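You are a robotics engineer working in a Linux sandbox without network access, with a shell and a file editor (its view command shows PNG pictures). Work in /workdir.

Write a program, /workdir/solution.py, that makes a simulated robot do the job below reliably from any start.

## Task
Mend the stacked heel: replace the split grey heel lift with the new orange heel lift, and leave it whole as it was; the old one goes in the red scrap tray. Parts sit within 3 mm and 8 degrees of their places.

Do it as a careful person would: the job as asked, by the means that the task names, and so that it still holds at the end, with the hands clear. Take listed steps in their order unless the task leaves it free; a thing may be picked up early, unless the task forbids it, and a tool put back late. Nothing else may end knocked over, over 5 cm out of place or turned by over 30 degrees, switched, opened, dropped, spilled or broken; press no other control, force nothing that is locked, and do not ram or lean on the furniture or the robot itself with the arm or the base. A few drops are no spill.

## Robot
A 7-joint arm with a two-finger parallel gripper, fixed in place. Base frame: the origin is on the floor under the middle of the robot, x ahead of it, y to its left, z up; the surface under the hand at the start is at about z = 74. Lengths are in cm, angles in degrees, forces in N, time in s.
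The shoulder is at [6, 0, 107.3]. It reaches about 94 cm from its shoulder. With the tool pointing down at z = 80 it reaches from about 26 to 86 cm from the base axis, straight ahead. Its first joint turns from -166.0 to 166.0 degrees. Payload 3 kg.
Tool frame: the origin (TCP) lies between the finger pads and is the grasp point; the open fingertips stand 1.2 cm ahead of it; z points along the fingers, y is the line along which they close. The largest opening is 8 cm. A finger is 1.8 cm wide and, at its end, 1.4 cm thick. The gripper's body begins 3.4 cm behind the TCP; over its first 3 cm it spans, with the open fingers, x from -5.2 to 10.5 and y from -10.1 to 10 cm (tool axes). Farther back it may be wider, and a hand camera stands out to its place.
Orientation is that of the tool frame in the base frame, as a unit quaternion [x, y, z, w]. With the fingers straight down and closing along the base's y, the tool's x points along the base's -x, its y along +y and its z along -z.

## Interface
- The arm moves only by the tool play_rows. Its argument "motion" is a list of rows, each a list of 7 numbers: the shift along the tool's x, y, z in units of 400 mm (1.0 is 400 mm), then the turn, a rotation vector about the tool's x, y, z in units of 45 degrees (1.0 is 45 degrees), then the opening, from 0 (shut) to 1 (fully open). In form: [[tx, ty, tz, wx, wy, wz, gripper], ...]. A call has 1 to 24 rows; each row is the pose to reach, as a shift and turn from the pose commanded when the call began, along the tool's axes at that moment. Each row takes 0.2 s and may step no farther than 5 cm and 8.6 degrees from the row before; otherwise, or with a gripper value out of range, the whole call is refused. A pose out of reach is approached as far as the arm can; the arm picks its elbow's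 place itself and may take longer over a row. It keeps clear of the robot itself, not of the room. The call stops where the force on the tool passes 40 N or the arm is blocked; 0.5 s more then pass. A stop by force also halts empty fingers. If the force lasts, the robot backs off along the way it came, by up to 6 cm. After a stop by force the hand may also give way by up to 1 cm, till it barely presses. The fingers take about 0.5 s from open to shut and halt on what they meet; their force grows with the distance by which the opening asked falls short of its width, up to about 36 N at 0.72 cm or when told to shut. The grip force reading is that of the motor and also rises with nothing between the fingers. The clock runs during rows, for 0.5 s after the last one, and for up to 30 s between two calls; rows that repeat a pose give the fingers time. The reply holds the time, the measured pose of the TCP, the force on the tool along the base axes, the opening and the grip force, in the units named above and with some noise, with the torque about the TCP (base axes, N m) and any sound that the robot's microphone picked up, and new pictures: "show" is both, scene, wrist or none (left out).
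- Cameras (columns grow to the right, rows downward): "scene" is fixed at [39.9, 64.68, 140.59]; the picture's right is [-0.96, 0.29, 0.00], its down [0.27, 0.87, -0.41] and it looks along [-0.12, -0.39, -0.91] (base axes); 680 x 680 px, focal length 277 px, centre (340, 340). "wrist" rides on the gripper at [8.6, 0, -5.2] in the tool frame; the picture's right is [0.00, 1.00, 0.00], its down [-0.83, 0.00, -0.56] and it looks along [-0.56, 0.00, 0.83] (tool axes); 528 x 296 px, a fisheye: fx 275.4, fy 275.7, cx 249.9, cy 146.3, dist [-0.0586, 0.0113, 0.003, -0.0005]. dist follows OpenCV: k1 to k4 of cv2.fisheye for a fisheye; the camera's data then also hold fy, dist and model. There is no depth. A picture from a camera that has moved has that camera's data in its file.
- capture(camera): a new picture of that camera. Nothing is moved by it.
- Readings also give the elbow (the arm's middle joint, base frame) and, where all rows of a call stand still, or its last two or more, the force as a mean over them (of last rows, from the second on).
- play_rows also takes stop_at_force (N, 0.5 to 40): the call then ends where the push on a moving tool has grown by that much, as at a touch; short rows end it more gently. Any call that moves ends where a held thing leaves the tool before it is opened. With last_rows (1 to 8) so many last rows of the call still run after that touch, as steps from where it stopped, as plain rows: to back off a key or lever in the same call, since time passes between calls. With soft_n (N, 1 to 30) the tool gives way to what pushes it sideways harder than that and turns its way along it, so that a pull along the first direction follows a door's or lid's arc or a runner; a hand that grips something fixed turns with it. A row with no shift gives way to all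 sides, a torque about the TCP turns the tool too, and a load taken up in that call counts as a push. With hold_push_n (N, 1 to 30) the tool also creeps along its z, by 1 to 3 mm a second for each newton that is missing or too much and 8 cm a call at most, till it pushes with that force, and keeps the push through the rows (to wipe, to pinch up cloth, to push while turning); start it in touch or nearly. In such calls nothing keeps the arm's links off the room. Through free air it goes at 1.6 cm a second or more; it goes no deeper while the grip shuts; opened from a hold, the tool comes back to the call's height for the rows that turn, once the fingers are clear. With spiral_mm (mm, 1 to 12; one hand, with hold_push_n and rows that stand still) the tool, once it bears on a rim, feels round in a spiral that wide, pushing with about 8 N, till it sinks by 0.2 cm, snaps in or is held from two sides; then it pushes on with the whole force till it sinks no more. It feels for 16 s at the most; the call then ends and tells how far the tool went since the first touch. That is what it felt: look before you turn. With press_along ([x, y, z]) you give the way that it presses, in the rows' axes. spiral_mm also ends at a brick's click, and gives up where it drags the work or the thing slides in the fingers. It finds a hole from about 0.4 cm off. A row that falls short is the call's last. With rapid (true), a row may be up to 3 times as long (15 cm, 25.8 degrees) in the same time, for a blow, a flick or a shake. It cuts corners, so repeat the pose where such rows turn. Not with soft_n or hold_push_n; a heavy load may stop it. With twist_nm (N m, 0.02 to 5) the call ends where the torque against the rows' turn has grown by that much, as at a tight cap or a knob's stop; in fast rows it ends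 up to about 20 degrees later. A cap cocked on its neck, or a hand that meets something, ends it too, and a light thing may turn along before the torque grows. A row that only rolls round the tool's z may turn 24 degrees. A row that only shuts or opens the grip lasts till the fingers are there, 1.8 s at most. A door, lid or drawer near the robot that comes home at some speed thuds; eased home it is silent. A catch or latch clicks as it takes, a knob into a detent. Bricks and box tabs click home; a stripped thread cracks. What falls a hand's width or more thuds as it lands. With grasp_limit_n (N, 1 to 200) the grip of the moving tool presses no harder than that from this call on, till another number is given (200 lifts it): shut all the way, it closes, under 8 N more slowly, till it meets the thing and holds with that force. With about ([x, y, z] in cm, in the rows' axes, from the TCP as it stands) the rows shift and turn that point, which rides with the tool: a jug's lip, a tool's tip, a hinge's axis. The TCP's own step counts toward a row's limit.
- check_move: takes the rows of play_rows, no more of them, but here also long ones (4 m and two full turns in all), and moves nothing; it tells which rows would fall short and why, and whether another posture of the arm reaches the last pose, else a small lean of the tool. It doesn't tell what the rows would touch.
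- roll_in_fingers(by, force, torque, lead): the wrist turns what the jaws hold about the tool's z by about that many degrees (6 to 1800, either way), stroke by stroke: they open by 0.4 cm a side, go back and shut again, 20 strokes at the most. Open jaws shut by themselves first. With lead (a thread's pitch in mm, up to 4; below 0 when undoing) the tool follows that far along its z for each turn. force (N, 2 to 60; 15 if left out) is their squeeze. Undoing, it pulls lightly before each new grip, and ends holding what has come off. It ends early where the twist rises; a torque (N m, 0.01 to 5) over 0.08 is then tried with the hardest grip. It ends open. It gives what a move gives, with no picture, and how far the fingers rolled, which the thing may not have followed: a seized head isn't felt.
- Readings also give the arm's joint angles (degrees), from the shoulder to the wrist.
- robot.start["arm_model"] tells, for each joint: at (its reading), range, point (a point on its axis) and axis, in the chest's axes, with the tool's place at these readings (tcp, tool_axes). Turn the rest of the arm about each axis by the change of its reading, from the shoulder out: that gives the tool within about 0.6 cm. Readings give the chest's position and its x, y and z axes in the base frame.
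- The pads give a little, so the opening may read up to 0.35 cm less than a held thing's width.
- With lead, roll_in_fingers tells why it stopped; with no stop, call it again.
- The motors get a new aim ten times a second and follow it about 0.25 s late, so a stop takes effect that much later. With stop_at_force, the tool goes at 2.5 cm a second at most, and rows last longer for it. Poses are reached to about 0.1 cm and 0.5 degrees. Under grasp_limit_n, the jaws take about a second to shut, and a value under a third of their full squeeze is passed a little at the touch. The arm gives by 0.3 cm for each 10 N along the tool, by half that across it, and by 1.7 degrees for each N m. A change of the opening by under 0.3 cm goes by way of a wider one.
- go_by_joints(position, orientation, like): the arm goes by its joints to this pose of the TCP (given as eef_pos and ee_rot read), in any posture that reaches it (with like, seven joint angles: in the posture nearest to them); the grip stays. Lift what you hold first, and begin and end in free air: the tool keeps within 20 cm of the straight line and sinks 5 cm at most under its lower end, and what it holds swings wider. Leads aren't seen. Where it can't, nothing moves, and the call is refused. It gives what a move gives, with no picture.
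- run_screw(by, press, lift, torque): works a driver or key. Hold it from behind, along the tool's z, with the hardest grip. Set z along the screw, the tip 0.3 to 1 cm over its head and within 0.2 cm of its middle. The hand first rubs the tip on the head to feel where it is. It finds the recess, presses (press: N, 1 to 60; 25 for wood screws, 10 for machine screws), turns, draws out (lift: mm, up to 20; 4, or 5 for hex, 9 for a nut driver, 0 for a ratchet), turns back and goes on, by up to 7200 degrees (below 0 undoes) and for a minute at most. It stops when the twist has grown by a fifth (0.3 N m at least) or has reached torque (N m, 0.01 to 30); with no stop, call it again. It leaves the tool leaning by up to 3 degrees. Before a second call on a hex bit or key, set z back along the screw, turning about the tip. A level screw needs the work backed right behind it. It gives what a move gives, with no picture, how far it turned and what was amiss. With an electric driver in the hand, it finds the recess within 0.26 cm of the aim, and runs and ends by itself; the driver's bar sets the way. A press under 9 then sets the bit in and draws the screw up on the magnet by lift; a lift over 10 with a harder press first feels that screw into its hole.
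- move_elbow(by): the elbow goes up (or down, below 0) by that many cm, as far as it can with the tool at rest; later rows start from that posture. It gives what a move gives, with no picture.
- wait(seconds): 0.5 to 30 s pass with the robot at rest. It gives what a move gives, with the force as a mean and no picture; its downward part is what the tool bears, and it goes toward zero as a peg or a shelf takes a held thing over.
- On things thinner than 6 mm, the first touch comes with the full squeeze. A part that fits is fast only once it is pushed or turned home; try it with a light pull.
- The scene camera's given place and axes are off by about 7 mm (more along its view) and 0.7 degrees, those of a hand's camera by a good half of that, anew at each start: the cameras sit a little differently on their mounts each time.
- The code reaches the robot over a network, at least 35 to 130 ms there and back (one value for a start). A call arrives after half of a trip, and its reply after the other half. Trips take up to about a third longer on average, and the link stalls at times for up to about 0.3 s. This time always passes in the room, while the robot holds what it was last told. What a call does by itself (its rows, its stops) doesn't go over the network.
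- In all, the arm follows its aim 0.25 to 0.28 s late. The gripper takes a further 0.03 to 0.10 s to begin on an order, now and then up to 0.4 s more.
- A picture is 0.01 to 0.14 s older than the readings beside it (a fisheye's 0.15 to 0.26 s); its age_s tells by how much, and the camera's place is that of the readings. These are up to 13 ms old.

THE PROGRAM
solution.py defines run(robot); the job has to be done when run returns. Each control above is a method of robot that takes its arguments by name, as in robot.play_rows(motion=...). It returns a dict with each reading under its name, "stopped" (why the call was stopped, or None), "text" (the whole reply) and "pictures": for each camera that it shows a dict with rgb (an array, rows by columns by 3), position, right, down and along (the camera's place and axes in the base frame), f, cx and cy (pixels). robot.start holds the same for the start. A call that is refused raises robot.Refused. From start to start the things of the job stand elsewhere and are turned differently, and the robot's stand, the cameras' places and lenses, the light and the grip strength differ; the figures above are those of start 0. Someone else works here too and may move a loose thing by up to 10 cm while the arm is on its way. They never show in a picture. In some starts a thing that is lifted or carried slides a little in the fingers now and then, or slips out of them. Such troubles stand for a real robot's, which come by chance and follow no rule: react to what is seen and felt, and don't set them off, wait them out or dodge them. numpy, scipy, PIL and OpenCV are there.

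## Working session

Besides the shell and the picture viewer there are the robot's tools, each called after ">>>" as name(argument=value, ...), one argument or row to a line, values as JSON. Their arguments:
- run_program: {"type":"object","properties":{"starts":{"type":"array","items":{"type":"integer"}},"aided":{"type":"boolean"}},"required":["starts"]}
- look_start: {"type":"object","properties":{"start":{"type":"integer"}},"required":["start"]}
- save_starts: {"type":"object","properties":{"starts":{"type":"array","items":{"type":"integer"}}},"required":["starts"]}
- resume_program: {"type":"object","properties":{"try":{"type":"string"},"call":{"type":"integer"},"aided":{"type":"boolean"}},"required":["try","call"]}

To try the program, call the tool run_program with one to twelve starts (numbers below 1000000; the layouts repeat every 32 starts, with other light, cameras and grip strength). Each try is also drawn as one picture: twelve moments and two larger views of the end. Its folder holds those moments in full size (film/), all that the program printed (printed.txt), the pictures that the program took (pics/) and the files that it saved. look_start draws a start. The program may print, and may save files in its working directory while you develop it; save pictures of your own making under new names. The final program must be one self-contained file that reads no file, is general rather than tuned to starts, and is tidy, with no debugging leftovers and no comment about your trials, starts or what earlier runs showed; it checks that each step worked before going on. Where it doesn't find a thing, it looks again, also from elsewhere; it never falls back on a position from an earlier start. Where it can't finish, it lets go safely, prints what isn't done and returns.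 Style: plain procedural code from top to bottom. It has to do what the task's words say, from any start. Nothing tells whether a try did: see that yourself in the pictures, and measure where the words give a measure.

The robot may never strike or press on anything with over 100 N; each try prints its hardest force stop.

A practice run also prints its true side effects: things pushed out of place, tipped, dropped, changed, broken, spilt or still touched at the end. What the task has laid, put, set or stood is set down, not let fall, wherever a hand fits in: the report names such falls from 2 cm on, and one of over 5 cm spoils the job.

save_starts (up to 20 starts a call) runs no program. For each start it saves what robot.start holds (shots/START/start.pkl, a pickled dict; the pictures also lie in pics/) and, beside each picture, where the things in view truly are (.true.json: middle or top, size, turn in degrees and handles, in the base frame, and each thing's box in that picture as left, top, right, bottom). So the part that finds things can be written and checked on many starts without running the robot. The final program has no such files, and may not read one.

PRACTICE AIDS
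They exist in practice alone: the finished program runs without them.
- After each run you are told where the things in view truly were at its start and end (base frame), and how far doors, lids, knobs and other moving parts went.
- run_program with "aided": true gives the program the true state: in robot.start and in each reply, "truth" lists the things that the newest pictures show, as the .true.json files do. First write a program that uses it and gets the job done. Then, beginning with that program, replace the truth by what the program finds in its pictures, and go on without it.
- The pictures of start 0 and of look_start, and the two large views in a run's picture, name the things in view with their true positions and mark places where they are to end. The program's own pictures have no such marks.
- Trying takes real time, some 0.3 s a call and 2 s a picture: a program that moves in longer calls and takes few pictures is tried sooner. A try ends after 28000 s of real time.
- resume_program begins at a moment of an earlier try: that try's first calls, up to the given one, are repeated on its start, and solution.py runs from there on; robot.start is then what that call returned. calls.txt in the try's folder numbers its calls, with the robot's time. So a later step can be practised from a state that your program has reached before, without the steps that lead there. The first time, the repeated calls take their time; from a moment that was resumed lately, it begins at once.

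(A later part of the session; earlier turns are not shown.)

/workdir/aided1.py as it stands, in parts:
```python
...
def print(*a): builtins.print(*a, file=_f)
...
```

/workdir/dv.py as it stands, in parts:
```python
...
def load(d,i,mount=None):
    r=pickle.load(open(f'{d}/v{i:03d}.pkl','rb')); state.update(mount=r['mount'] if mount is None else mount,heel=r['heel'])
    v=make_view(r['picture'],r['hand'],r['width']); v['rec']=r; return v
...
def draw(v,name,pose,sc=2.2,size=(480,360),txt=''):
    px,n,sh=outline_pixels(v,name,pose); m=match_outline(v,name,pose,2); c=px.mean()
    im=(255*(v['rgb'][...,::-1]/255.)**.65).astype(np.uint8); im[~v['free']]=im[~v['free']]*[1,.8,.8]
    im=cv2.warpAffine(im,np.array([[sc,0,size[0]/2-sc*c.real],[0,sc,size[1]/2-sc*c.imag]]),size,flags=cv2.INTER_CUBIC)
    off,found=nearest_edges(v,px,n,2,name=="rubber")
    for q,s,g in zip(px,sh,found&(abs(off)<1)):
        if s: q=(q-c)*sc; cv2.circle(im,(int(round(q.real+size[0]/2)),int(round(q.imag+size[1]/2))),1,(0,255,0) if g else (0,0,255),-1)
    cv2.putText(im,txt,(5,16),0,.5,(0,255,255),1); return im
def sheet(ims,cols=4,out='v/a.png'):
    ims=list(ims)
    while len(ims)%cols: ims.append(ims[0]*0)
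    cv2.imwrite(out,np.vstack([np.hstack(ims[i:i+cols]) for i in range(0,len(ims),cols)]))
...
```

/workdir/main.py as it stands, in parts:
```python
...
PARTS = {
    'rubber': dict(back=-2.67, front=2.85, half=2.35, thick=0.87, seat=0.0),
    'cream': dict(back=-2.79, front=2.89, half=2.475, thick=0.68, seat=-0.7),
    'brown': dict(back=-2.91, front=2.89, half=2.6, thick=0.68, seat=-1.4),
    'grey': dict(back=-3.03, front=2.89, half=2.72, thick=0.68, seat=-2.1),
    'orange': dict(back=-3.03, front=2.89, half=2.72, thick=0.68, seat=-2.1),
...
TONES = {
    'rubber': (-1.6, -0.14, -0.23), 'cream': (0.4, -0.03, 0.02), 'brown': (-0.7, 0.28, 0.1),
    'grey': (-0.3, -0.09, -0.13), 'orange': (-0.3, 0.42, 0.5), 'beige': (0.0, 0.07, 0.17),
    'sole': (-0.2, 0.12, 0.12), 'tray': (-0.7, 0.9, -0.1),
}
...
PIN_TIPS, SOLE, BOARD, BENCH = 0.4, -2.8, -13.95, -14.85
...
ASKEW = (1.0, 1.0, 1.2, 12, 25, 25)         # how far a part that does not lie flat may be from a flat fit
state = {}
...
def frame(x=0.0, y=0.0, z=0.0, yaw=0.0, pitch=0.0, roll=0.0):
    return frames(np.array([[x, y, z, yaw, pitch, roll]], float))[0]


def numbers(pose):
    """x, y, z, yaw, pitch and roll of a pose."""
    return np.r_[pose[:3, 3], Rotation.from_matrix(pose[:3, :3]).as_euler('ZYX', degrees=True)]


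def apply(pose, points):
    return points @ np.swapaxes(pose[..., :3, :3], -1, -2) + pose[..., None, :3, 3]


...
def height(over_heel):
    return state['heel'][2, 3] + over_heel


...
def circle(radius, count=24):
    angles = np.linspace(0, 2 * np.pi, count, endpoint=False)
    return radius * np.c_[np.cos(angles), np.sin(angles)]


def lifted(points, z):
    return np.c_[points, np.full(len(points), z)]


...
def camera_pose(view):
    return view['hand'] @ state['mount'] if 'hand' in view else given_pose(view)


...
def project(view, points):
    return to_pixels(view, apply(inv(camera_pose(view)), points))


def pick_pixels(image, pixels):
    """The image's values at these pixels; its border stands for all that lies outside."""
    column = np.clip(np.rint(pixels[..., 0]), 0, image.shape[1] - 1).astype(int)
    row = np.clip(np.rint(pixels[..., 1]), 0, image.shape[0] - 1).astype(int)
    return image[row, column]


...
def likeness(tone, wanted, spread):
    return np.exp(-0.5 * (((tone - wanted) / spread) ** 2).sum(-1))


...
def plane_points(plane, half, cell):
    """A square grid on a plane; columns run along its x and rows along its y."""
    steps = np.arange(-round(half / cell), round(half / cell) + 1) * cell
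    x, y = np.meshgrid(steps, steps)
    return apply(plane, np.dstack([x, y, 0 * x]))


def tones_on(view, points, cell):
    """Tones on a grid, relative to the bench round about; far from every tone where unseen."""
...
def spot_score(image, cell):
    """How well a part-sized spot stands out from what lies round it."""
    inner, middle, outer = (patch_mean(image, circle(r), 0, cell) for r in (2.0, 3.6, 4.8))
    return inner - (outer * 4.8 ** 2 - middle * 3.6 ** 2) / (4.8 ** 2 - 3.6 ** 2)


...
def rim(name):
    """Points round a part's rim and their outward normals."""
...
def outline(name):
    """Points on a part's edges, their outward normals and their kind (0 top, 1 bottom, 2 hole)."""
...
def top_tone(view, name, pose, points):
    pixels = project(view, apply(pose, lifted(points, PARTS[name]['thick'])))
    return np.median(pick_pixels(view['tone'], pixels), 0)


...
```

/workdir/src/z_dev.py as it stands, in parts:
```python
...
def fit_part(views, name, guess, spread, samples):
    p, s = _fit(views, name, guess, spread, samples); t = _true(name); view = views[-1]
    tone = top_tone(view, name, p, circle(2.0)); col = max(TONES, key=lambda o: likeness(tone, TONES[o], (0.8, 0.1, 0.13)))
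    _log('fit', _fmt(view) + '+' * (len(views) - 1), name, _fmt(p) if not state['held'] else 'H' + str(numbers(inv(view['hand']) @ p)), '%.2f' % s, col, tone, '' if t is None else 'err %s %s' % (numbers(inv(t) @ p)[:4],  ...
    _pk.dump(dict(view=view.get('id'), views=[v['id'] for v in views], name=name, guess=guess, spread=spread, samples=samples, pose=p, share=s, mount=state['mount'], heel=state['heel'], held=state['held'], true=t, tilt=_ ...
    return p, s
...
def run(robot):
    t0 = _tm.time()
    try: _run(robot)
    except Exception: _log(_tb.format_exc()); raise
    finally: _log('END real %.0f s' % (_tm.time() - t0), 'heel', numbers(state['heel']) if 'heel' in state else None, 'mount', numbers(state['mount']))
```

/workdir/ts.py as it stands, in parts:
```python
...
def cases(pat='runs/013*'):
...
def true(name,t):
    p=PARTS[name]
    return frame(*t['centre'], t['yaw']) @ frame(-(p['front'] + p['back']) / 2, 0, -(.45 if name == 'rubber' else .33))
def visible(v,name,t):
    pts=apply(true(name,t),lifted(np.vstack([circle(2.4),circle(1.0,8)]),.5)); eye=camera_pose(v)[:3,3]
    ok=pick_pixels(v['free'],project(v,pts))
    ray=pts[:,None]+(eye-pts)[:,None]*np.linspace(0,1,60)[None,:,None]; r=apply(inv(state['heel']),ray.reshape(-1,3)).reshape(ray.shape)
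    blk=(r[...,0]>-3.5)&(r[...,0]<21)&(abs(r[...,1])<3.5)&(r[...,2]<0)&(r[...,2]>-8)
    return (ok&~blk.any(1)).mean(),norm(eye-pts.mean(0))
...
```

View /workdir/v/a.png

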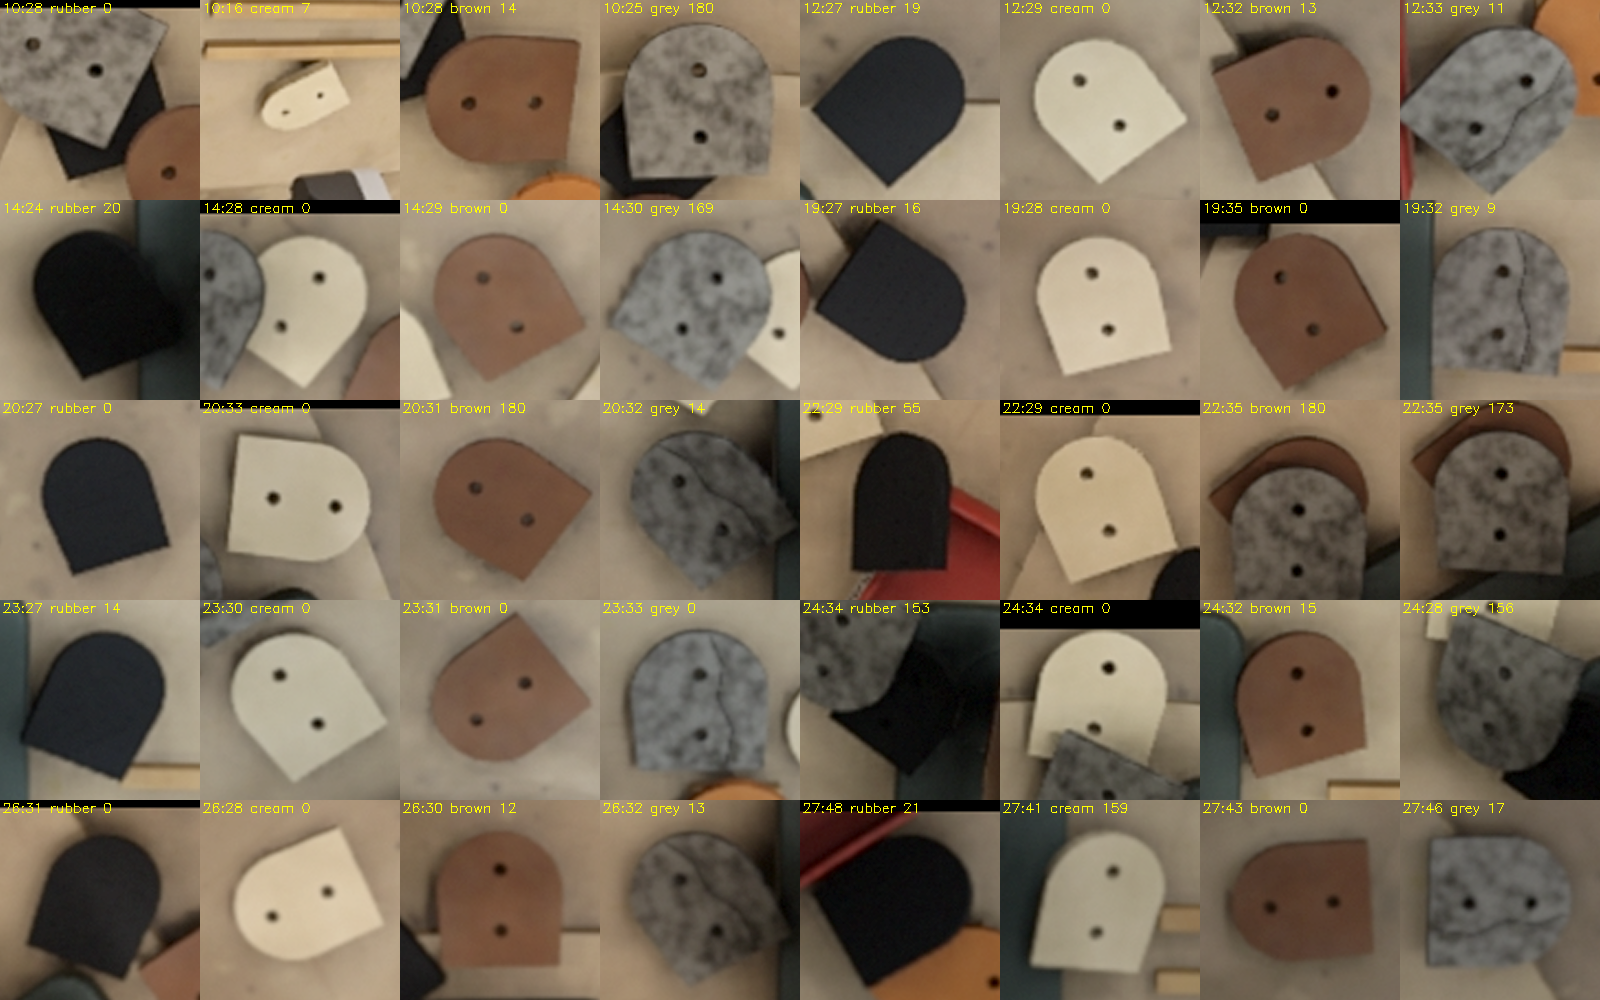

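```bash
cd /workdir && cat > t3.py <<'E'
from ts import *
import time
TONES.update(cream=(0.4,-0.05,-0.01),brown=(-0.55,0.26,0.1),orange=(-0.2,0.4,0.5),bench=(0,0,0),stand=(-1.0,-0.28,-0.16),paper=(0.5,-0.13,-0.22))
def belief(tone,name):
    tone=np.maximum(tone,(-1.6,-9,-9))
    alike={k:likeness(tone,w,(0.25,0.05,0.07)) for k,w in TONES.items()}
    return (alike[name]/(sum(alike.values())+1e-3)).astype(np.float32)
def stands_out(view,name,pose):
    points,normals=rim(name); thick=PARTS[name]['thick']
    own=top_tone(view,name,pose,circle(2.0))
    def alike(p,z):
        px=project(view,apply(pose,lifted(p,z)))
        return likeness(pick_pixels(view['tone'],px),own,(0.22,0.05,0.07))
    return np.mean(alike(points*.8,thick)-np.minimum(alike(points+.5*normals,thick),alike(points+.5*normals,0)))
R=[]
t0=time.time()
for n,(v,T) in enumerate(cases()):
    if n%2!=int(sys.argv[1]): continue
    for name,t in T.items():
        if name=='orange' and n%6>1: continue
        vis,dist=visible(v,name,t); tp=project(v,np.array([t['centre']]))[0]
        cell=.4; cands=[]
        for foot, middle, half, tries in ((BOARD, -10, 42, 3), (SOLE + 1, 7, 15, 2)):
            grid = plane_points(state['heel'] @ frame(middle, 0, foot + PARTS[name]['thick']), half, cell)
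            score = spot_score(belief(tones_on(v, grid, cell),name), cell)*(norm(grid-camera_pose(v)[:3,3],axis=2)<55)
            for k in range(tries):
                index = np.unravel_index(score.argmax(), score.shape)
                if score[index]<.25: break
                flat=fit_part([v], name, frame(*grid[index][:2], height(foot)), (1.5, 1.5, 1.2, 180, 0, 0), 6000)
                ask=fit_part([v], name, flat[0], ASKEW, 6000)
                for kind,(p,s) in enumerate((flat,ask)):
                    e=norm(project(v,apply(p,np.array([[0,0,.35]])))[0]-tp)/275*dist
                    cands.append(dict(foot=foot,k=k,kind=kind,score=score[index],share=s,out=stands_out(v,name,p),bel=float(belief(top_tone(v,name,p,circle(2.0)),name)),tone=top_tone(v,name,p,circle(2.0)),err=e,pose=p,err3=norm(p[:3,3]-true(name,t)[:3,3]),yaw=(numbers(p)[3]-t['yaw']+180)%360-180))
                score[norm(grid - grid[index], axis=2) < 3] = 0
        R.append(dict(tag=v['tag'],d=v['d'],i=v['i'],name=name,vis=vis,dist=dist,tilt=t['tilt'],c=cands))
pickle.dump(R,open('v/R%s.pkl'%sys.argv[1],'wb')); print(time.time()-t0,len(R))
E
export OMP_NUM_THREADS=1 OPENBLAS_NUM_THREADS=1; python t3.py 0 & python t3.py 1; wait
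```

```text
Still running in the background as job /tmp/bash_jobs.1000/10c1c897aecf (pid 3361).
```

```bash
cd /workdir && ls -la v/R*; top -bn1 | head -12
```

```text
top - 20:21:18 up  2:16,  0 users,  load average: 2.44, 2.14, 1.80
Tasks: 77 total, 3 running, 74 sleep, 0 d-sleep, 0 stopped, 0 zombie
%Cpu(s): 90.9 us,  9.1 sy,  0.0 ni,  0.0 id,  0.0 wa,  0.0 hi,  0.0 si,  0.0 st 
MiB Mem :   3987.3 total,   3139.9 free,    565.2 used,    509.3 buff/cache     
MiB Swap:      0.0 total,      0.0 free,      0.0 used.   3422.1 avail Mem 

  PID USER      PR  NI    VIRT    RES    SHR S  %CPU  %MEM     TIME+ COMMAND
 3365 agent     20   0  448596 147364  49772 R  99.0   3.6  19:26.36 python3.13
 3364 agent     20   0  452876 151640  49764 R  94.3   3.7  19:19.41 python3.13
  439 root      20   0   24760  19124   5636 S   4.7   0.5   1:21.78 python3.13
    1 root      10 -10   67796  13528   9980 S   0.0   0.3   0:45.55 process_a+
    2 root      20   0       0      0      0 S   0.0   0.0   0:00.00 kthreaddls: cannot access 'v/R*': No such file or directory
```

```bash
cd /workdir && ls -la v/R*; python - <<'E'
from ts import *
print(sum(1 for _ in cases()))
import time,cProfile
v,T=next(cases())
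cProfile.run("fit_part([v],'brown',true('brown',T['brown']),(1.5,1.5,1.2,180,0,0),6000)",sort='tottime')
E
```

```text
-rw-r--r-- 1 agent agent 1152615 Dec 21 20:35 v/R0.pkl
-rw-r--r-- 1 agent agent 1090739 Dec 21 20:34 v/R1.pkl
213
         34217 function calls (34207 primitive calls) in 0.535 seconds

   Ordered by: internal time

   ncalls  tottime  percall  cumtime  percall filename:lineno(function)
       11    0.119    0.011    0.423    0.038 <string>:290(outline_pixels)
       92    0.087    0.001    0.087    0.001 <string>:82(apply)
       57    0.073    0.001    0.128    0.002 <string>:132(to_pixels)
       75    0.041    0.001    0.041    0.001 {method 'reduce' of 'numpy.ufunc' objects}
       73    0.034    0.000    0.034    0.000 shape_base.py:380(stack)
       57    0.021    0.000    0.025    0.000 _polynomial_impl.py:711(polyval)
       16    0.020    0.001    0.029    0.002 <string>:148(pick_pixels)
       48    0.017    0.000    0.019    0.000 <string>:66(frames)
       11    0.016    0.001    0.016    0.001 {method 'choose' of 'numpy.ndarray' objects}
       18    0.014    0.001    0.014    0.001 {built-in method scipy.ndimage._nd_image.geometric_transform}
        5    0.011    0.002    0.447    0.089 <string>:345(agreement)
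      598    0.011    0.000    0.015    0.000 _index_tricks_impl.py:344(__getitem__)
       11    0.008    0.001    0.008    0.001 _function_base_impl.py:1671(angle)
       57    0.006    0.000    0.007    0.000 _linalg.py:557(inv)
       43    0.005    0.000    0.005    0.000 _methods.py:98(_clip)
      437    0.004    0.000    0.004    0.000 {method 'astype' of 'numpy.ndarray' objects}
      276    0.004    0.000    0.006    0.000 function_base.py:26(linspace)
       57    0.003    0.000    0.003    0.000 numeric.py:98(zeros_like)
       46    0.003    0.000    0.012    0.000 <string>:268(rim)
        5    0.002    0.000    0.038    0.008 <string>:333(adjust)
        6    0.002    0.000    0.021    0.004 <string>:303(nearest_edges)
      184    0.002    0.000    0.010    0.000 <string>:110(circle)
        1    0.001    0.001    0.534    0.534 <string>:356(fit_part)
       46    0.001    0.000    0.032    0.001 <string>:280(outline)
        6    0.001    0.000    0.001    0.000 {built-in method scipy.ndimage._nd_image.correlate1d}
       10    0.001    0.000    0.464    0.046 <string>:362(<genexpr>)
     4548    0.001    0.000    0.001    0.000 {built-in method builtins.isinstance}
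     2490    0.001    0.000    0.001    0.000 {built-in method numpy.array}
       35    0.001    0.000    0.031    0.001 <string>:326(misfits)
      189    0.001    0.000    0.002    0.000 shape_base.py:220(vstack)
      192    0.001    0.000    0.001    0.000 numeric.py:1420(normalize_axis_tuple)
      526    0.001    0.000    0.001    0.000 {built-in method numpy.asarray}
     3106    0.001    0.000    0.001    0.000 {method 'append' of 'list' objects}
     1062    0.001    0.000    0.001    0.000 {method 'transpose' of 'numpy.ndarray' objects}
      189    0.001    0.000    0.001    0.000 shape_base.py:80(atleast_2d)
       96    0.001    0.000    0.002    0.000 numeric.py:1482(moveaxis)
      312    0.001    0.000    0.001    0.000 {built-in method numpy.arange}
       50    0.001    0.000    0.002    0.000 _linalg.py:382(solve)
      230    0.001    0.000    0.001    0.000 numeric.py:324(full)
      248    0.001    0.000    0.023    0.000 fromnumeric.py:51(_wrapfunc)
      230    0.001    0.000    0.007    0.000 <string>:115(lifted)
       98    0.001    0.000    0.001    0.000 _twodim_base_impl.py:176(eye)
       92    0.000    0.000    0.001    0.000 fromnumeric.py:41(_wrapit)
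      207    0.000    0.000    0.000    0.000 {built-in method numpy.zeros}
2171/2167    0.000    0.000    0.000    0.000 {built-in method builtins.len}
      102    0.000    0.000    0.000    0.000 {method 'repeat' of 'numpy.ndarray' objects}
       11    0.000    0.000    0.001    0.000 numeric.py:1556(cross)
       35    0.000    0.000    0.034    0.001 <string>:369(<lambda>)
     1472    0.000    0.000    0.000    0.000 fromnumeric.py:3523(ndim)
      107    0.000    0.000    0.001    0.000 _linalg.py:207(_commonType)
      286    0.000    0.000    0.000    0.000 {method 'reshape' of 'numpy.ndarray' objects}
        5    0.000    0.000    0.000    0.000 {method 'argsort' of 'numpy.ndarray' objects}
        6    0.000    0.000    0.001    0.000 _filters.py:656(_gaussian_kernel1d)
       48    0.000    0.000    0.001    0.000 _shape_base_impl.py:1211(tile)
     1472    0.000    0.000    0.000    0.000 fromnumeric.py:3519(_ndim_dispatcher)
       46    0.000    0.000    0.000    0.000 <string>:128(camera_pose)
       19    0.000    0.000    0.001    0.000 _methods.py:117(_mean)
      107    0.000    0.000    0.001    0.000 _ufunc_config.py:448(__enter__)
      262    0.000    0.000    0.000    0.000 shape_base.py:208(_arrays_for_stack_dispatcher)
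      368    0.000    0.000    0.000    0.000 {method 'wrap' of 'numpy._core._multiarray_umath._array_converter' objects}
      247    0.000    0.000    0.000    0.000 {built-in method numpy.empty}
      368    0.000    0.000    0.000    0.000 {method 'as_arrays' of 'numpy._core._multiarray_umath._array_converter' objects}
      497    0.000    0.000    0.000    0.000 {built-in method builtins.getattr}
       18    0.000    0.000    0.015    0.001 _interpolation.py:374(map_coordinates)
        6    0.000    0.000    0.030    0.005 <string>:317(match_outline)
       43    0.000    0.000    0.005    0.000 fromnumeric.py:2241(clip)
      276    0.000    0.000    0.000    0.000 {method 'result_type' of 'numpy._core._multiarray_umath._array_converter' objects}
      157    0.000    0.000    0.000    0.000 _linalg.py:182(_makearray)
       97    0.000    0.000    0.002    0.000 fromnumeric.py:462(repeat)
        6    0.000    0.000    0.001    0.000 _linalg.py:2623(norm)
      108    0.000    0.000    0.000    0.000 {built-in method numpy._core._multiarray_umath._make_extobj}
       96    0.000    0.000    0.001    0.000 __init__.py:330(_compile)
      930    0.000    0.000    0.000    0.000 {built-in method numpy.asanyarray}
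      263    0.000    0.000    0.000    0.000 {built-in method builtins.hasattr}
      275    0.000    0.000    0.000    0.000 {method 'get' of 'dict' objects}
       96    0.000    0.000    0.000    0.000 {method 'match' of 're.Pattern' objects}
      896    0.000    0.000    0.000    0.000 multiarray.py:188(concatenate)
        1    0.000    0.000    0.535    0.535 {built-in method builtins.exec}
      664    0.000    0.000    0.000    0.000 {built-in method _operator.index}
       35    0.000    0.000    0.006    0.000 <string>:144(project)
      384    0.000    0.000    0.000    0.000 numeric.py:1469(<genexpr>)
       24    0.000    0.000    0.000    0.000 <string>:312(<genexpr>)
      276    0.000    0.000    0.000    0.000 numeric.py:1964(isscalar)
       96    0.000    0.000    0.000    0.000 {built-in method builtins.sorted}
      317    0.000    0.000    0.000    0.000 {built-in method numpy.lib.array_utils.normalize_axis_index}
      536    0.000    0.000    0.000    0.000 {built-in method builtins.issubclass}
       43    0.000    0.000    0.004    0.000 <string>:73(frame)
       24    0.000    0.000    0.001    0.000 _ni_support.py:78(_get_output)
       96    0.000    0.000    0.001    0.000 __init__.py:164(match)
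      107    0.000    0.000    0.000    0.000 _linalg.py:256(_assert_stacked_square)
      108    0.000    0.000    0.000    0.000 {method 'set' of '_contextvars.ContextVar' objects}
      189    0.000    0.000    0.000    0.000 shape_base.py:216(_vhstack_dispatcher)
       50    0.000    0.000    0.040    0.001 {method 'sum' of 'numpy.ndarray' objects}
       17    0.000    0.000    0.000    0.000 _twodim_base_impl.py:258(diag)
      264    0.000    0.000    0.000    0.000 _linalg.py:187(isComplexType)
      108    0.000    0.000    0.000    0.000 {method 'reset' of '_contextvars.ContextVar' objects}
      598    0.000    0.000    0.000    0.000 multiarray.py:698(result_type)
       92    0.000    0.000    0.000    0.000 fromnumeric.py:577(swapaxes)
      157    0.000    0.000    0.000    0.000 _linalg.py:201(_realType)
       19    0.000    0.000    0.000    0.000 _methods.py:75(_count_reduce_items)
       73    0.000    0.000    0.000    0.000 shape_base.py:370(_stack_dispatcher)
        6    0.000    0.000    0.002    0.000 _filters.py:555(correlate1d)
       92    0.000    0.000    0.000    0.000 {method 'swapaxes' of 'numpy.ndarray' objects}
      107    0.000    0.000    0.000    0.000 _ufunc_config.py:464(__exit__)
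        5    0.000    0.000    0.464    0.093 {built-in method builtins.sum}
       48    0.000    0.000    0.000    0.000 {built-in method builtins.all}
       43    0.000    0.000    0.005    0.000 {method 'clip' of 'numpy.ndarray' objects}
      293    0.000    0.000    0.000    0.000 multiarray.py:1106(copyto)
      107    0.000    0.000    0.000    0.000 {method '__array_wrap__' of 'numpy.ndarray' objects}
        2    0.000    0.000    0.000    0.000 _parser.py:511(_parse)
      276    0.000    0.000    0.000    0.000 function_base.py:21(_linspace_dispatcher)
        6    0.000    0.000    0.000    0.000 _dtype.py:342(_name_get)
       50    0.000    0.000    0.040    0.001 _methods.py:49(_sum)
        6    0.000    0.000    0.000    0.000 {method 'argmax' of 'numpy.ndarray' objects}
        7    0.000    0.000    0.000    0.000 {built-in method _abc._abc_instancecheck}
        6    0.000    0.000    0.003    0.000 _filters.py:687(gaussian_filter1d)
      182    0.000    0.000    0.000    0.000 _shape_base_impl.py:1284(<genexpr>)
       12    0.000    0.000    0.000    0.000 {method 'dot' of 'numpy.ndarray' objects}
        1    0.000    0.000    0.000    0.000 _ufunc_config.py:472(inner)
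       96    0.000    0.000    0.000    0.000 {method 'insert' of 'list' objects}
       18    0.000    0.000    0.001    0.000 {method 'mean' of 'numpy.ndarray' objects}
      4/2    0.000    0.000    0.000    0.000 _compiler.py:37(_compile)
       11    0.000    0.000    0.016    0.001 fromnumeric.py:333(choose)
      107    0.000    0.000    0.000    0.000 _ufunc_config.py:438(__init__)
       36    0.000    0.000    0.000    0.000 _type_check_impl.py:270(iscomplexobj)
       29    0.000    0.000    0.000    0.000 {built-in method builtins.abs}
        2    0.000    0.000    0.000    0.000 _parser.py:451(_parse_sub)
       66    0.000    0.000    0.000    0.000 fromnumeric.py:327(_choose_dispatcher)
      189    0.000    0.000    0.000    0.000 shape_base.py:76(_atleast_2d_dispatcher)
      8/7    0.000    0.000    0.000    0.000 {built-in method _abc._abc_subclasscheck}
        6    0.000    0.000    0.000    0.000 numeric.py:171(ones)
        6    0.000    0.000    0.000    0.000 numerictypes.py:475(issubdtype)
       96    0.000    0.000    0.000    0.000 numeric.py:1478(_moveaxis_dispatcher)
        2    0.000    0.000    0.000    0.000 _compiler.py:576(_code)
        1    0.000    0.000    0.535    0.535 <string>:1(<module>)
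        1    0.000    0.000    0.000    0.000 {method 'disable' of '_lsprof.Profiler' objects}
        2    0.000    0.000    0.000    0.000 _compiler.py:514(_compile_info)
       57    0.000    0.000    0.000    0.000 _polynomial_impl.py:707(_polyval_dispatcher)
        2    0.000    0.000    0.000    0.000 _compiler.py:743(compile)
       12    0.000    0.000    0.000    0.000 numerictypes.py:293(issubclass_)
        5    0.000    0.000    0.000    0.000 fromnumeric.py:1129(argsort)
        6    0.000    0.000    0.000    0.000 _dtype.py:326(_name_includes_bit_suffix)
        1    0.000    0.000    0.000    0.000 fromnumeric.py:3735(mean)
       97    0.000    0.000    0.000    0.000 fromnumeric.py:458(_repeat_dispatcher)
        2    0.000    0.000    0.000    0.000 _parser.py:970(parse)
       43    0.000    0.000    0.000    0.000 fromnumeric.py:2236(_clip_dispatcher)
        1    0.000    0.000    0.001    0.001 ts.py:12(true)
       92    0.000    0.000    0.000    0.000 fromnumeric.py:573(_swapaxes_dispatcher)
        2    0.000    0.000    0.000    0.000 _compiler.py:241(_optimize_charset)
       11    0.000    0.000    0.000    0.000 {built-in method numpy.promote_types}
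       50    0.000    0.000    0.000    0.000 _linalg.py:378(_solve_dispatcher)
       57    0.000    0.000    0.000    0.000 _linalg.py:553(_unary_dispatcher)
        7    0.000    0.000    0.000    0.000 <frozen abc>:117(__instancecheck__)
       57    0.000    0.000    0.000    0.000 multiarray.py:115(empty_like)
       48    0.000    0.000    0.000    0.000 _shape_base_impl.py:1207(_tile_dispatcher)
       20    0.000    0.000    0.000    0.000 _shape_base_impl.py:1294(<genexpr>)
        2    0.000    0.000    0.000    0.000 {method 'pop' of 'dict' objects}
       20    0.000    0.000    0.000    0.000 _parser.py:167(__getitem__)
      4/2    0.000    0.000    0.000    0.000 _parser.py:177(getwidth)
       57    0.000    0.000    0.000    0.000 numeric.py:92(_zeros_like_dispatcher)
        2    0.000    0.000    0.000    0.000 enum.py:1609(__and__)
       24    0.000    0.000    0.000    0.000 _ni_support.py:37(_extend_mode_to_code)
       26    0.000    0.000    0.000    0.000 _parser.py:239(__next)
        6    0.000    0.000    0.000    0.000 {method 'copy' of 'numpy.ndarray' objects}
       20    0.000    0.000    0.000    0.000 _parser.py:260(get)
        6    0.000    0.000    0.000    0.000 {built-in method builtins.max}
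       36    0.000    0.000    0.000    0.000 _type_check_impl.py:171(_is_type_dispatcher)
        2    0.000    0.000    0.000    0.000 enum.py:696(__call__)
        6    0.000    0.000    0.000    0.000 _dtype.py:23(_kind_name)
      8/7    0.000    0.000    0.000    0.000 <frozen abc>:121(__subclasscheck__)
        2    0.000    0.000    0.000    0.000 _parser.py:448(_uniq)
        6    0.000    0.000    0.000    0.000 enum.py:1591(_get_value)
       11    0.000    0.000    0.000    0.000 _function_base_impl.py:1667(_angle_dispatcher)
        6    0.000    0.000    0.000    0.000 {method 'conj' of 'numpy.ndarray' objects}
        6    0.000    0.000    0.000    0.000 _filters.py:483(_invalid_origin)
       18    0.000    0.000    0.000    0.000 _parser.py:255(match)
        6    0.000    0.000    0.000    0.000 _parser.py:175(append)
       17    0.000    0.000    0.000    0.000 _twodim_base_impl.py:254(_diag_dispatcher)
        2    0.000    0.000    0.000    0.000 _compiler.py:439(_get_literal_prefix)
        2    0.000    0.000    0.000    0.000 _parser.py:230(__init__)
        8    0.000    0.000    0.000    0.000 _parser.py:163(__len__)
        2    0.000    0.000    0.000    0.000 _compiler.py:214(_compile_charset)
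        6    0.000    0.000    0.000    0.000 _parser.py:292(tell)
       11    0.000    0.000    0.000    0.000 numeric.py:1552(_cross_dispatcher)
        6    0.000    0.000    0.000    0.000 {method 'find' of 'bytearray' objects}
        6    0.000    0.000    0.000    0.000 _util.py:1032(normalize_axis_index)
        2    0.000    0.000    0.000    0.000 {built-in method fromkeys}
        2    0.000    0.000    0.000    0.000 enum.py:1158(__new__)
        2    0.000    0.000    0.000    0.000 _compiler.py:401(_simple)
        8    0.000    0.000    0.000    0.000 {built-in method builtins.min}
        2    0.000    0.000    0.000    0.000 {built-in method _sre.compile}
        2    0.000    0.000    0.000    0.000 _parser.py:954(fix_flags)
        5    0.000    0.000    0.000    0.000 fromnumeric.py:1125(_argsort_dispatcher)
        4    0.000    0.000    0.000    0.000 _compiler.py:573(isstring)
        6    0.000    0.000    0.000    0.000 _linalg.py:2619(_norm_dispatcher)
        2    0.000    0.000    0.000    0.000 _compiler.py:470(_get_charset_prefix)
        4    0.000    0.000    0.000    0.000 _parser.py:82(groups)
        6    0.000    0.000    0.000    0.000 {built-in method builtins.ord}
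        4    0.000    0.000    0.000    0.000 _compiler.py:431(_get_iscased)
        2    0.000    0.000    0.000    0.000 {built-in method builtins.next}
        4    0.000    0.000    0.000    0.000 _parser.py:112(__init__)
        2    0.000    0.000    0.000    0.000 _parser.py:76(__init__)
        2    0.000    0.000    0.000    0.000 {method 'items' of 'dict' objects}
        2    0.000    0.000    0.000    0.000 _parser.py:171(__setitem__)
        2    0.000    0.000    0.000    0.000 {built-in method builtins.iter}
        1    0.000    0.000    0.000    0.000 fromnumeric.py:3730(_mean_dispatcher)
```

```bash
cd /workdir && cat > t4.py <<'E'
import pickle,numpy as np
np.set_printoptions(suppress=True,precision=2,linewidth=200)
R=pickle.load(open('v/R0.pkl','rb'))+pickle.load(open('v/R1.pkl','rb'))
covered={('10','rubber'),('22','brown'),('24','rubber'),('14','cream'),('24','cream'),('12','orange'),('27','orange')}
for name in ('rubber','cream','brown','grey','orange'):
    rs=[r for r in R if r['name']==name]
    good=[r for r in rs if r['vis']>.95 and r['dist']<48 and (r['tag'].split(':')[0],name) not in covered]
    T=[]; miss=0; rank=[]
    for r in good:
        c=[c for c in r['c'] if c['err']<1.5 and c['foot']<-5]
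        if not c: miss+=1; continue
        b=max(c,key=lambda c:c['share']); T.append([b['score'],b['share'],b['out'],b['bel'],b['err3'],abs(b['yaw']),b['k']])
    F=np.array([[c['score'],c['share'],c['out'],c['bel']] for r in rs for c in r['c'] if c['err']>4])
    T=np.array(T)
    print(name,len(good),'miss',miss); print(np.percentile(T,[2,5,10,25,50,90],axis=0)); print(' false',len(F)); print(np.percentile(F,[50,90,98,100],axis=0))
    q=lambda a:a[:,1]*np.clip(a[:,2],0,1)*(a[:,3]>.4)
    print(' q true',np.percentile(q(T),[2,5,10,25,50]),'false',np.sort(q(F))[-10:])
    q=lambda a:a[:,1]*np.clip(a[:,2],0,1)*a[:,3]*a[:,0]
    print(' q2 true',np.percentile(q(T),[2,5,10,25,50]),'false',np.sort(q(F))[-10:])
E
python t4.py
```

```text
rubber 85 miss 0
[[ 0.29  0.45  0.04  0.54  0.06  0.11  0.  ]
 [ 0.32  0.5   0.25  0.9   0.08  0.13  0.  ]
 [ 0.34  0.63  0.42  0.95  0.09  0.18  0.  ]
 [ 0.82  0.79  0.58  0.99  0.18  0.31  0.  ]
 [ 0.95  0.95  0.71  1.    0.4   0.88  0.  ]
 [ 0.96  1.    0.89  1.    1.74 52.79  1.  ]]
 false 486
[[0.36 0.38 0.24 0.23]
 [0.61 0.6  0.41 0.92]
 [0.68 0.74 0.49 0.99]
 [0.93 0.86 0.55 1.  ]]
 q true [0.02 0.12 0.29 0.49 0.61] false [0.2  0.21 0.21 0.23 0.24 0.24 0.26 0.27 0.28 0.41]
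 q2 true [0.01 0.07 0.16 0.33 0.54] false [0.07 0.08 0.08 0.08 0.09 0.11 0.16 0.17 0.21 0.24]
cream 75 miss 0
[[0.51 0.76 0.74 0.51 0.06 0.01 0.  ]
 [0.56 0.78 0.8  0.65 0.11 0.02 0.  ]
 [0.57 0.8  0.83 0.71 0.14 0.18 0.  ]
 [0.62 0.84 0.88 0.81 0.26 0.31 0.  ]
 [0.65 0.88 0.9  0.88 0.49 0.65 0.  ]
 [0.74 0.97 0.96 0.95 1.17 1.66 1.  ]]
 false 1687
[[0.43 0.46 0.37 0.12]
 [0.62 0.69 0.62 0.66]
 [0.74 0.88 0.83 0.9 ]
 [0.88 1.   0.97 0.95]]
 q true [0.62 0.65 0.68 0.75 0.79] false [0.4  0.41 0.41 0.42 0.44 0.45 0.45 0.46 0.46 0.48]
 q2 true [0.23 0.28 0.34 0.37 0.45] false [0.14 0.14 0.16 0.16 0.17 0.17 0.18 0.18 0.18 0.2 ]
brown 96 miss 0
[[0.39 0.58 0.63 0.61 0.06 0.02 0.  ]
 [0.89 0.64 0.73 0.72 0.06 0.04 0.  ]
 [0.9  0.78 0.77 0.79 0.09 0.08 0.  ]
 [0.92 0.88 0.79 0.92 0.15 0.23 0.  ]
 [0.94 0.93 0.83 0.98 0.26 0.57 0.  ]
 [0.97 1.   0.89 1.   0.79 3.71 0.  ]]
 false 655
[[0.35 0.44 0.18 0.  ]
 [0.53 0.67 0.46 0.71]
 [0.65 0.86 0.62 0.97]
 [0.74 0.96 0.76 1.  ]]
 q true [0.36 0.46 0.64 0.72 0.77] false [0.1  0.1  0.13 0.15 0.18 0.18 0.2  0.24 0.26 0.27]
 q2 true [0.22 0.31 0.43 0.6  0.67] false [0.04 0.04 0.05 0.05 0.05 0.06 0.06 0.06 0.06 0.08]
grey 109 miss 0
[[0.31 0.58 0.61 0.63 0.08 0.03 0.  ]
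 [0.37 0.63 0.64 0.7  0.09 0.05 0.  ]
 [0.58 0.69 0.67 0.79 0.12 0.17 0.  ]
 [0.84 0.76 0.7  0.91 0.19 0.41 0.  ]
 [0.89 0.81 0.83 0.96 0.36 1.07 0.  ]
 [0.93 0.92 0.89 0.99 2.11 9.67 1.  ]]
 false 942
[[0.39 0.48 0.25 0.39]
 [0.67 0.67 0.58 0.99]
 [0.82 0.84 0.77 1.  ]
 [0.87 1.   0.93 1.  ]]
 q true [0.39 0.44 0.48 0.55 0.66] false [0.62 0.64 0.66 0.68 0.68 0.69 0.71 0.81 0.84 0.86]
 q2 true [0.17 0.18 0.23 0.44 0.51] false [0.2  0.21 0.21 0.23 0.23 0.25 0.26 0.27 0.28 0.37]
orange 32 miss 0
[[0.28 0.78 0.69 1.   0.03 0.03 0.  ]
 [0.29 0.79 0.73 1.   0.04 0.05 0.  ]
 [0.3  0.8  0.77 1.   0.08 0.07 0.  ]
 [0.33 0.82 0.81 1.   0.12 0.19 0.  ]
 [0.94 0.88 0.83 1.   0.2  0.31 0.  ]
 [0.96 0.96 0.86 1.   0.52 1.72 1.  ]]
 false 4
[[0.36 0.64 0.26 0.  ]
 [0.47 0.71 0.54 0.  ]
 [0.47 0.71 0.63 0.01]
 [0.47 0.71 0.65 0.01]]
 q true [0.6  0.63 0.66 0.69 0.72] false [0. 0. 0. 0.]
 q2 true [0.2  0.2  0.21 0.24 0.57] false [0. 0. 0. 0.]
```

```bash
cd /workdir && cat > t5.py <<'E'
from ts import *
R=pickle.load(open('v/R0.pkl','rb'))+pickle.load(open('v/R1.pkl','rb'))
q=lambda c:c['share']*max(c['out'],0)*(c['bel']>.4)
ims=[]
for name,n in (('grey',12),('rubber',4),('cream',4)):
    F=sorted([(q(c),r,c) for r in R if r['name']==name for c in r['c'] if c['err']>4],key=lambda x:-x[0]); seen=set()
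    for s,r,c in F:
        if r['tag'] in seen: continue
        seen.add(r['tag']); v=load(r['d'],r['i']); ims.append(draw(v,name,c['pose'],size=(320,240),txt=f"{r['tag']} {name} {s:.2f} {c['score']:.2f} k{c['kind']} {c['foot']:.0f}")); print(name,numbers(inv(state['heel'])@c['pose']),c['tone'])
        if len(seen)==n: break
sheet(ims,5)
E
python t5.py
```

```text
grey [  7.28   8.5   -4.14 -87.05  -0.39 -29.5 ] [ 0.02 -0.06 -0.14]
grey [ 7.2   8.03 -4.16 64.47 12.96 26.43] [-0.04 -0.07 -0.15]
grey [  6.34 -12.94  -3.75 -91.08  -2.55 -29.36] [-0.03 -0.08 -0.15]
grey [ 23.75  11.28 -14.57 -44.6   20.2  -18.28] [-0.02 -0.08 -0.16]
grey [  4.55 -11.31  -2.57  -4.04  29.39  -4.13] [ 0.01 -0.08 -0.15]
grey [-0.42  8.32 -3.48 53.65 15.46 17.92] [ 0.13 -0.07 -0.15]
grey [ 7.55  7.9  -4.11 64.69 12.23 26.33] [-0.01 -0.06 -0.12]
grey [ 22.04 -13.92  -1.94 177.68 -26.4    0.18] [-0.66 -0.16 -0.08]
grey [ 24.28  15.87 -14.84 -54.93  22.67 -27.58] [ 0.12 -0.08 -0.15]
grey [  6.02 -12.09  -3.29  82.6    5.21  28.83] [ 0.09 -0.08 -0.16]
grey [ 24.42  14.91 -14.93 -50.56  24.31 -27.62] [ 0.09 -0.07 -0.14]
grey [ 10.15   7.87  -5.4  -94.34  -2.74 -30.23] [ 0.04 -0.09 -0.17]
rubber [ 32.05  -7.04 -14.43  -0.01  17.26  -1.95] [-1.   -0.11 -0.16]
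rubber [-36.69 -41.35 -13.57 -70.62  -3.32  -1.27] [-1.6  -0.05 -0.18]
rubber [-35.32 -39.56 -13.95 -72.76   0.     0.  ] [-1.59 -0.08 -0.17]
rubber [ -37.27  -18.25  -13.7  -133.7     0.      0.  ] [-1.39 -0.1  -0.25]
cream [ 20.98 -32.32 -14.09 -92.19  -1.58  -0.11] [ 0.21 -0.01  0.01]
cream [ 31.53  12.07 -13.55  -0.46   2.95 -15.69] [ 0.49 -0.08 -0.11]
cream [  16.74    0.14   -2.41 -146.68  -13.95   11.21] [ 0.57 -0.06 -0.12]
cream [  20.1     4.53   -4.71 -137.83  -24.05    9.2 ] [ 0.35  0.01 -0.06]
```

View /workdir/v/a.png

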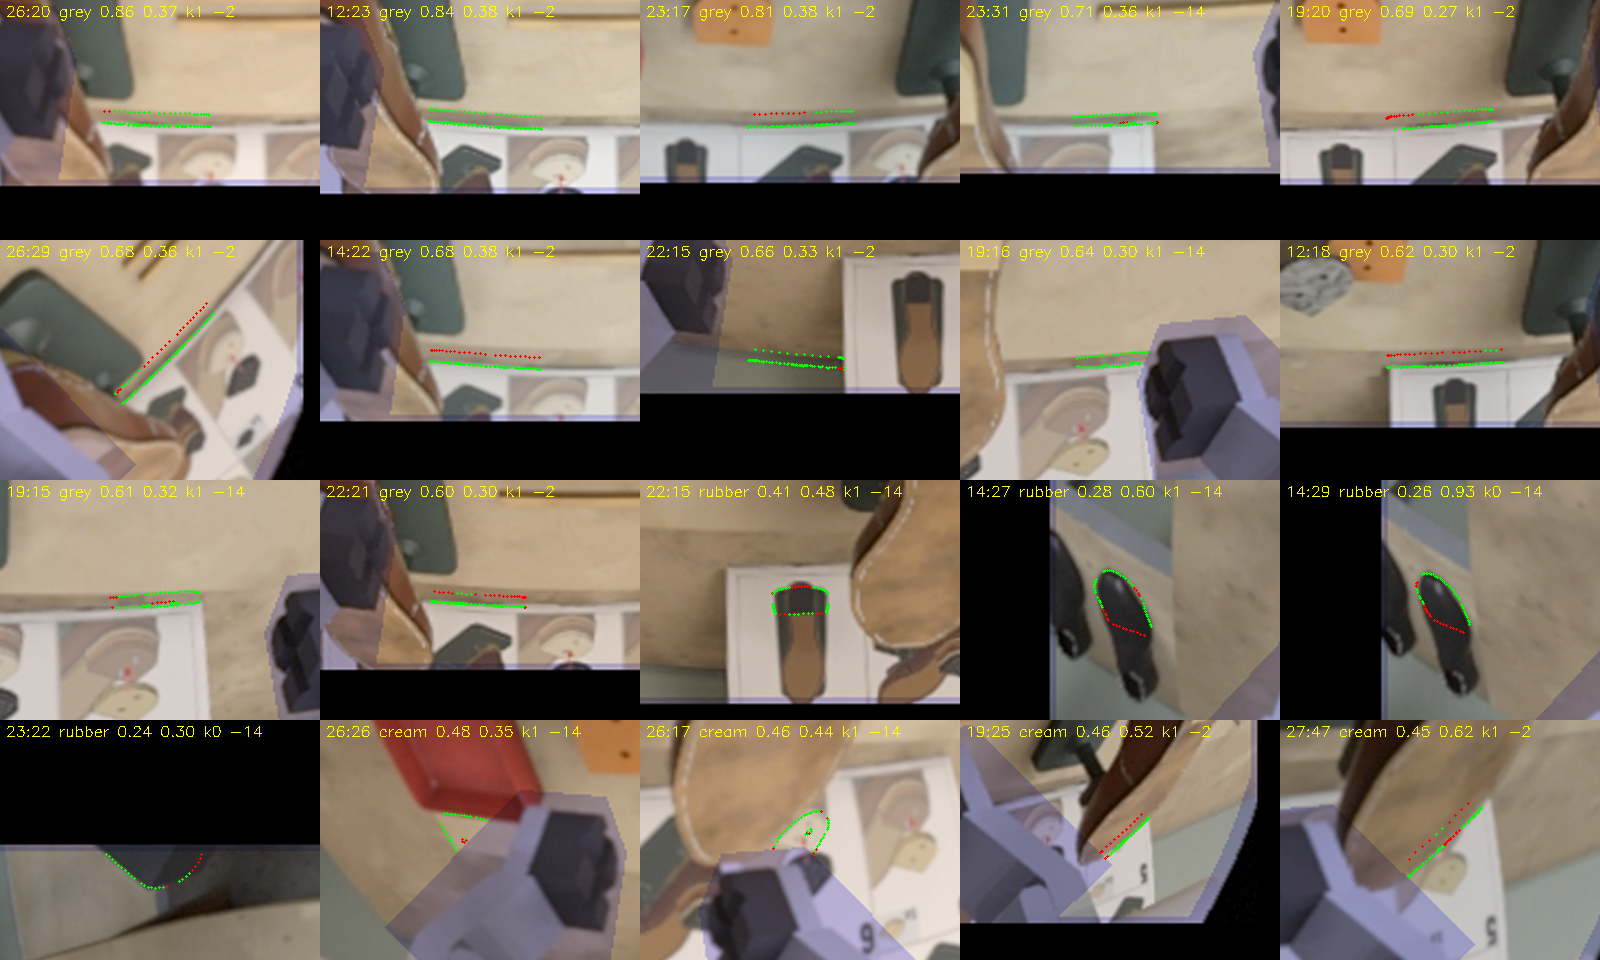

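```bash
cd /workdir && cat > t6.py <<'E'
from ts import *
R=pickle.load(open('v/R0.pkl','rb'))+pickle.load(open('v/R1.pkl','rb'))
last=None
for r in sorted(R,key=lambda r:r['tag']):
    if r['tag']!=last: v=load(r['d'],r['i']); last=r['tag']
    for c in r['c']:
        p=c['pose']; eye=inv(p)@camera_pose(v)[:,3]; c['face']=eye[2]/norm(eye[:3]); c['rel']=numbers(inv(state['heel'])@p)
        c['free']=pick_pixels(v['free'],project(v,apply(p,outline(r['name'])[0]))).mean()
pickle.dump(R,open('v/R.pkl','wb'))
E
python t6.py; cat > t4.py <<'E'
import pickle,numpy as np
np.set_printoptions(suppress=True,precision=2,linewidth=200)
R=pickle.load(open('v/R.pkl','rb'))
def q(c):
    x,y,z=c['rel'][:3]
    ok=c['face']>.35 and c['free']>.7 and c['bel']>.4 and (-35<x<22 and abs(y)<42 if c['foot']<-5 else abs(y)<4.5 and -4<x<21)
    return ok*c['share']*max(c['out'],0)
covered={('10','rubber'),('22','brown'),('24','rubber'),('14','cream'),('24','cream'),('12','orange'),('27','orange')}
for name in ('rubber','cream','brown','grey','orange'):
    rs=[r for r in R if r['name']==name]
    F=sorted([(round(float(q(c)),2),r['tag']) for r in rs for c in r['c'] if c['err']>4])[-6:]
    print(name,F)
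    for d in sorted({r['d'] for r in rs}):
        print('   ',d[14:],np.array([max([q(c) for c in r['c'] if c['err']<1.5 and c['foot']<-5]+[0]) for r in sorted(rs,key=lambda r:r['i']) if r['d']==d][:12]))
E
python t4.py
```

```text
rubber [(0.19, '26:32'), (0.2, '26:26'), (0.2, '26:26'), (0.2, '26:35'), (0.21, '22:35'), (0.21, '26:35')]
    10 [0.04 0.   0.   0.04 0.   0.   0.   0.   0.   0.   0.15 0.  ]
    12 [0.51 0.51 0.   0.82 0.45 0.92 0.43 0.82 0.88 0.74 0.81 0.69]
    14 [0.57 0.61 0.31 0.   0.59 0.57 0.51 0.   0.   0.44 0.   0.53]
    19 [0.76 0.8  0.55 0.73 0.   0.79 0.   0.75 0.45 0.69 0.73 0.82]
    20 [0.   0.   0.   0.   0.62 0.   0.   0.74 0.   0.45 0.88 0.93]
    22 [0.42 0.49 0.15 0.59 0.35 0.   0.33 0.   0.   0.31 0.34 0.  ]
    23 [0.   0.   0.23 0.   0.83 0.   0.   0.39 0.   0.8  0.78 0.  ]
    24 [0.21 0.09 0.22 0.   0.12 0.   0.   0.   0.   0.   0.21 0.  ]
    26 [0.78 0.81 0.   0.7  0.71 0.45 0.41 0.43 0.21 0.   0.19 0.81]
    27 [0.   0.   0.   0.38 0.   0.   0.   0.   0.25 0.55 0.58 0.12]
cream [(0.31, '22:18'), (0.32, '10:18'), (0.32, '22:35'), (0.34, '20:24'), (0.34, '26:24'), (0.4, '12:15')]
    10 [0.7  0.66 0.   0.   0.64 0.   0.48 0.   0.   0.   0.   0.  ]
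    12 [0.   0.   0.   0.86 0.74 0.   0.81 0.86 0.84 0.   0.83 0.77]
    14 [0.58 0.59 0.53 0.56 0.   0.   0.4  0.58 0.47 0.   0.   0.59]
    19 [0.   0.   0.   0.91 0.   0.83 0.   0.86 0.77 0.76 0.7  0.  ]
    20 [0.89 0.86 0.   0.8  0.79 0.68 0.   0.78 0.77 0.   0.56 0.68]
    22 [0.81 0.75 0.   0.9  0.78 0.   0.71 0.   0.   0.74 0.72 0.  ]
    23 [0.79 0.81 0.73 0.   0.81 0.78 0.43 0.73 0.   0.51 0.   0.  ]
    24 [0.6  0.67 0.58 0.61 0.67 0.   0.58 0.   0.   0.   0.52 0.49]
    26 [0.   0.   0.   0.   0.   0.   0.77 0.   0.   0.64 0.84 0.  ]
    27 [0.86 0.83 0.89 0.47 0.89 0.23 0.   0.88 0.   0.   0.   0.  ]
brown [(0.15, '22:20'), (0.18, '19:32'), (0.18, '24:22'), (0.2, '23:28'), (0.26, '22:20'), (0.27, '24:22')]
    10 [0.46 0.7  0.42 0.71 0.   0.33 0.37 0.13 0.35 0.   0.77 0.75]
    12 [0.   0.   0.   0.72 0.59 0.8  0.55 0.82 0.81 0.67 0.73 0.  ]
    14 [0.84 0.85 0.82 0.78 0.   0.   0.8  0.82 0.81 0.   0.   0.79]
    19 [0.78 0.78 0.   0.69 0.   0.76 0.78 0.   0.   0.68 0.77 0.75]
    20 [0.   0.   0.   0.   0.73 0.91 0.   0.92 0.94 0.95 0.72 0.82]
    22 [0. 0. 0. 0. 0. 0. 0. 0. 0. 0. 0. 0.]
    23 [0.88 0.   0.84 0.   0.   0.81 0.74 0.85 0.   0.79 0.   0.84]
    24 [0.61 0.68 0.46 0.   0.21 0.   0.69 0.   0.75 0.   0.   0.  ]
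    26 [0.75 0.76 0.   0.72 0.74 0.77 0.61 0.7  0.4  0.58 0.61 0.78]
    27 [0.74 0.81 0.   0.   0.   0.81 0.67 0.   0.71 0.   0.   0.8 ]
grey [(0.23, '14:29'), (0.25, '14:27'), (0.28, '20:31'), (0.3, '14:27'), (0.34, '19:29'), (0.39, '19:29')]
    10 [0.68 0.66 0.69 0.72 0.   0.72 0.62 0.   0.69 0.   0.8  0.81]
    12 [0.68 0.66 0.76 0.71 0.   0.59 0.22 0.   0.   0.45 0.   0.  ]
    14 [0.64 0.7  0.63 0.8  0.   0.   0.58 0.68 0.54 0.   0.87 0.6 ]
    19 [0.81 0.75 0.66 0.82 0.   0.25 0.   0.73 0.   0.   0.   0.  ]
    20 [0.5  0.55 0.45 0.54 0.52 0.   0.   0.3  0.55 0.   0.   0.  ]
    22 [0.56 0.51 0.   0.62 0.55 0.   0.12 0.   0.13 0.46 0.   0.  ]
    23 [0.77 0.77 0.77 0.   0.77 0.7  0.67 0.   0.76 0.77 0.   0.  ]
    24 [0.58 0.78 0.48 0.72 0.46 0.   0.21 0.   0.   0.   0.31 0.  ]
    26 [0.49 0.61 0.48 0.5  0.57 0.26 0.23 0.   0.53 0.   0.   0.59]
    27 [0.76 0.73 0.45 0.72 0.   0.72 0.73 0.65 0.73 0.   0.44 0.  ]
orange [(0.0, '12:34'), (0.0, '12:34'), (0.0, '19:17'), (0.0, '19:17')]
    10 [0.75 0.7  0.53 0.59 0.66 0.66]
    12 [0.54 0.55 0.4  0.38 0.42 0.   0.55 0.5 ]
    14 [0.   0.56 0.   0.71 0.66 0.69]
    19 [0.75 0.   0.   0.   0.   0.62 0.73 0.84]
    20 [0.72 0.66 0.   0.38 0.7  0.72]
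    22 [0.7  0.75 0.   0.   0.72 0.78 0.73 0.64]
    23 [0.69 0.76 0.6  0.42 0.68 0.76 0.81 0.84]
    24 [0.   0.82 0.68 0.   0.69 0.55 0.78]
    26 [0.73 0.65 0.   0.66 0.71 0.64 0.62]
    27 [0.   0.57 0.65 0.68 0.67 0.66 0.   0.62]
```

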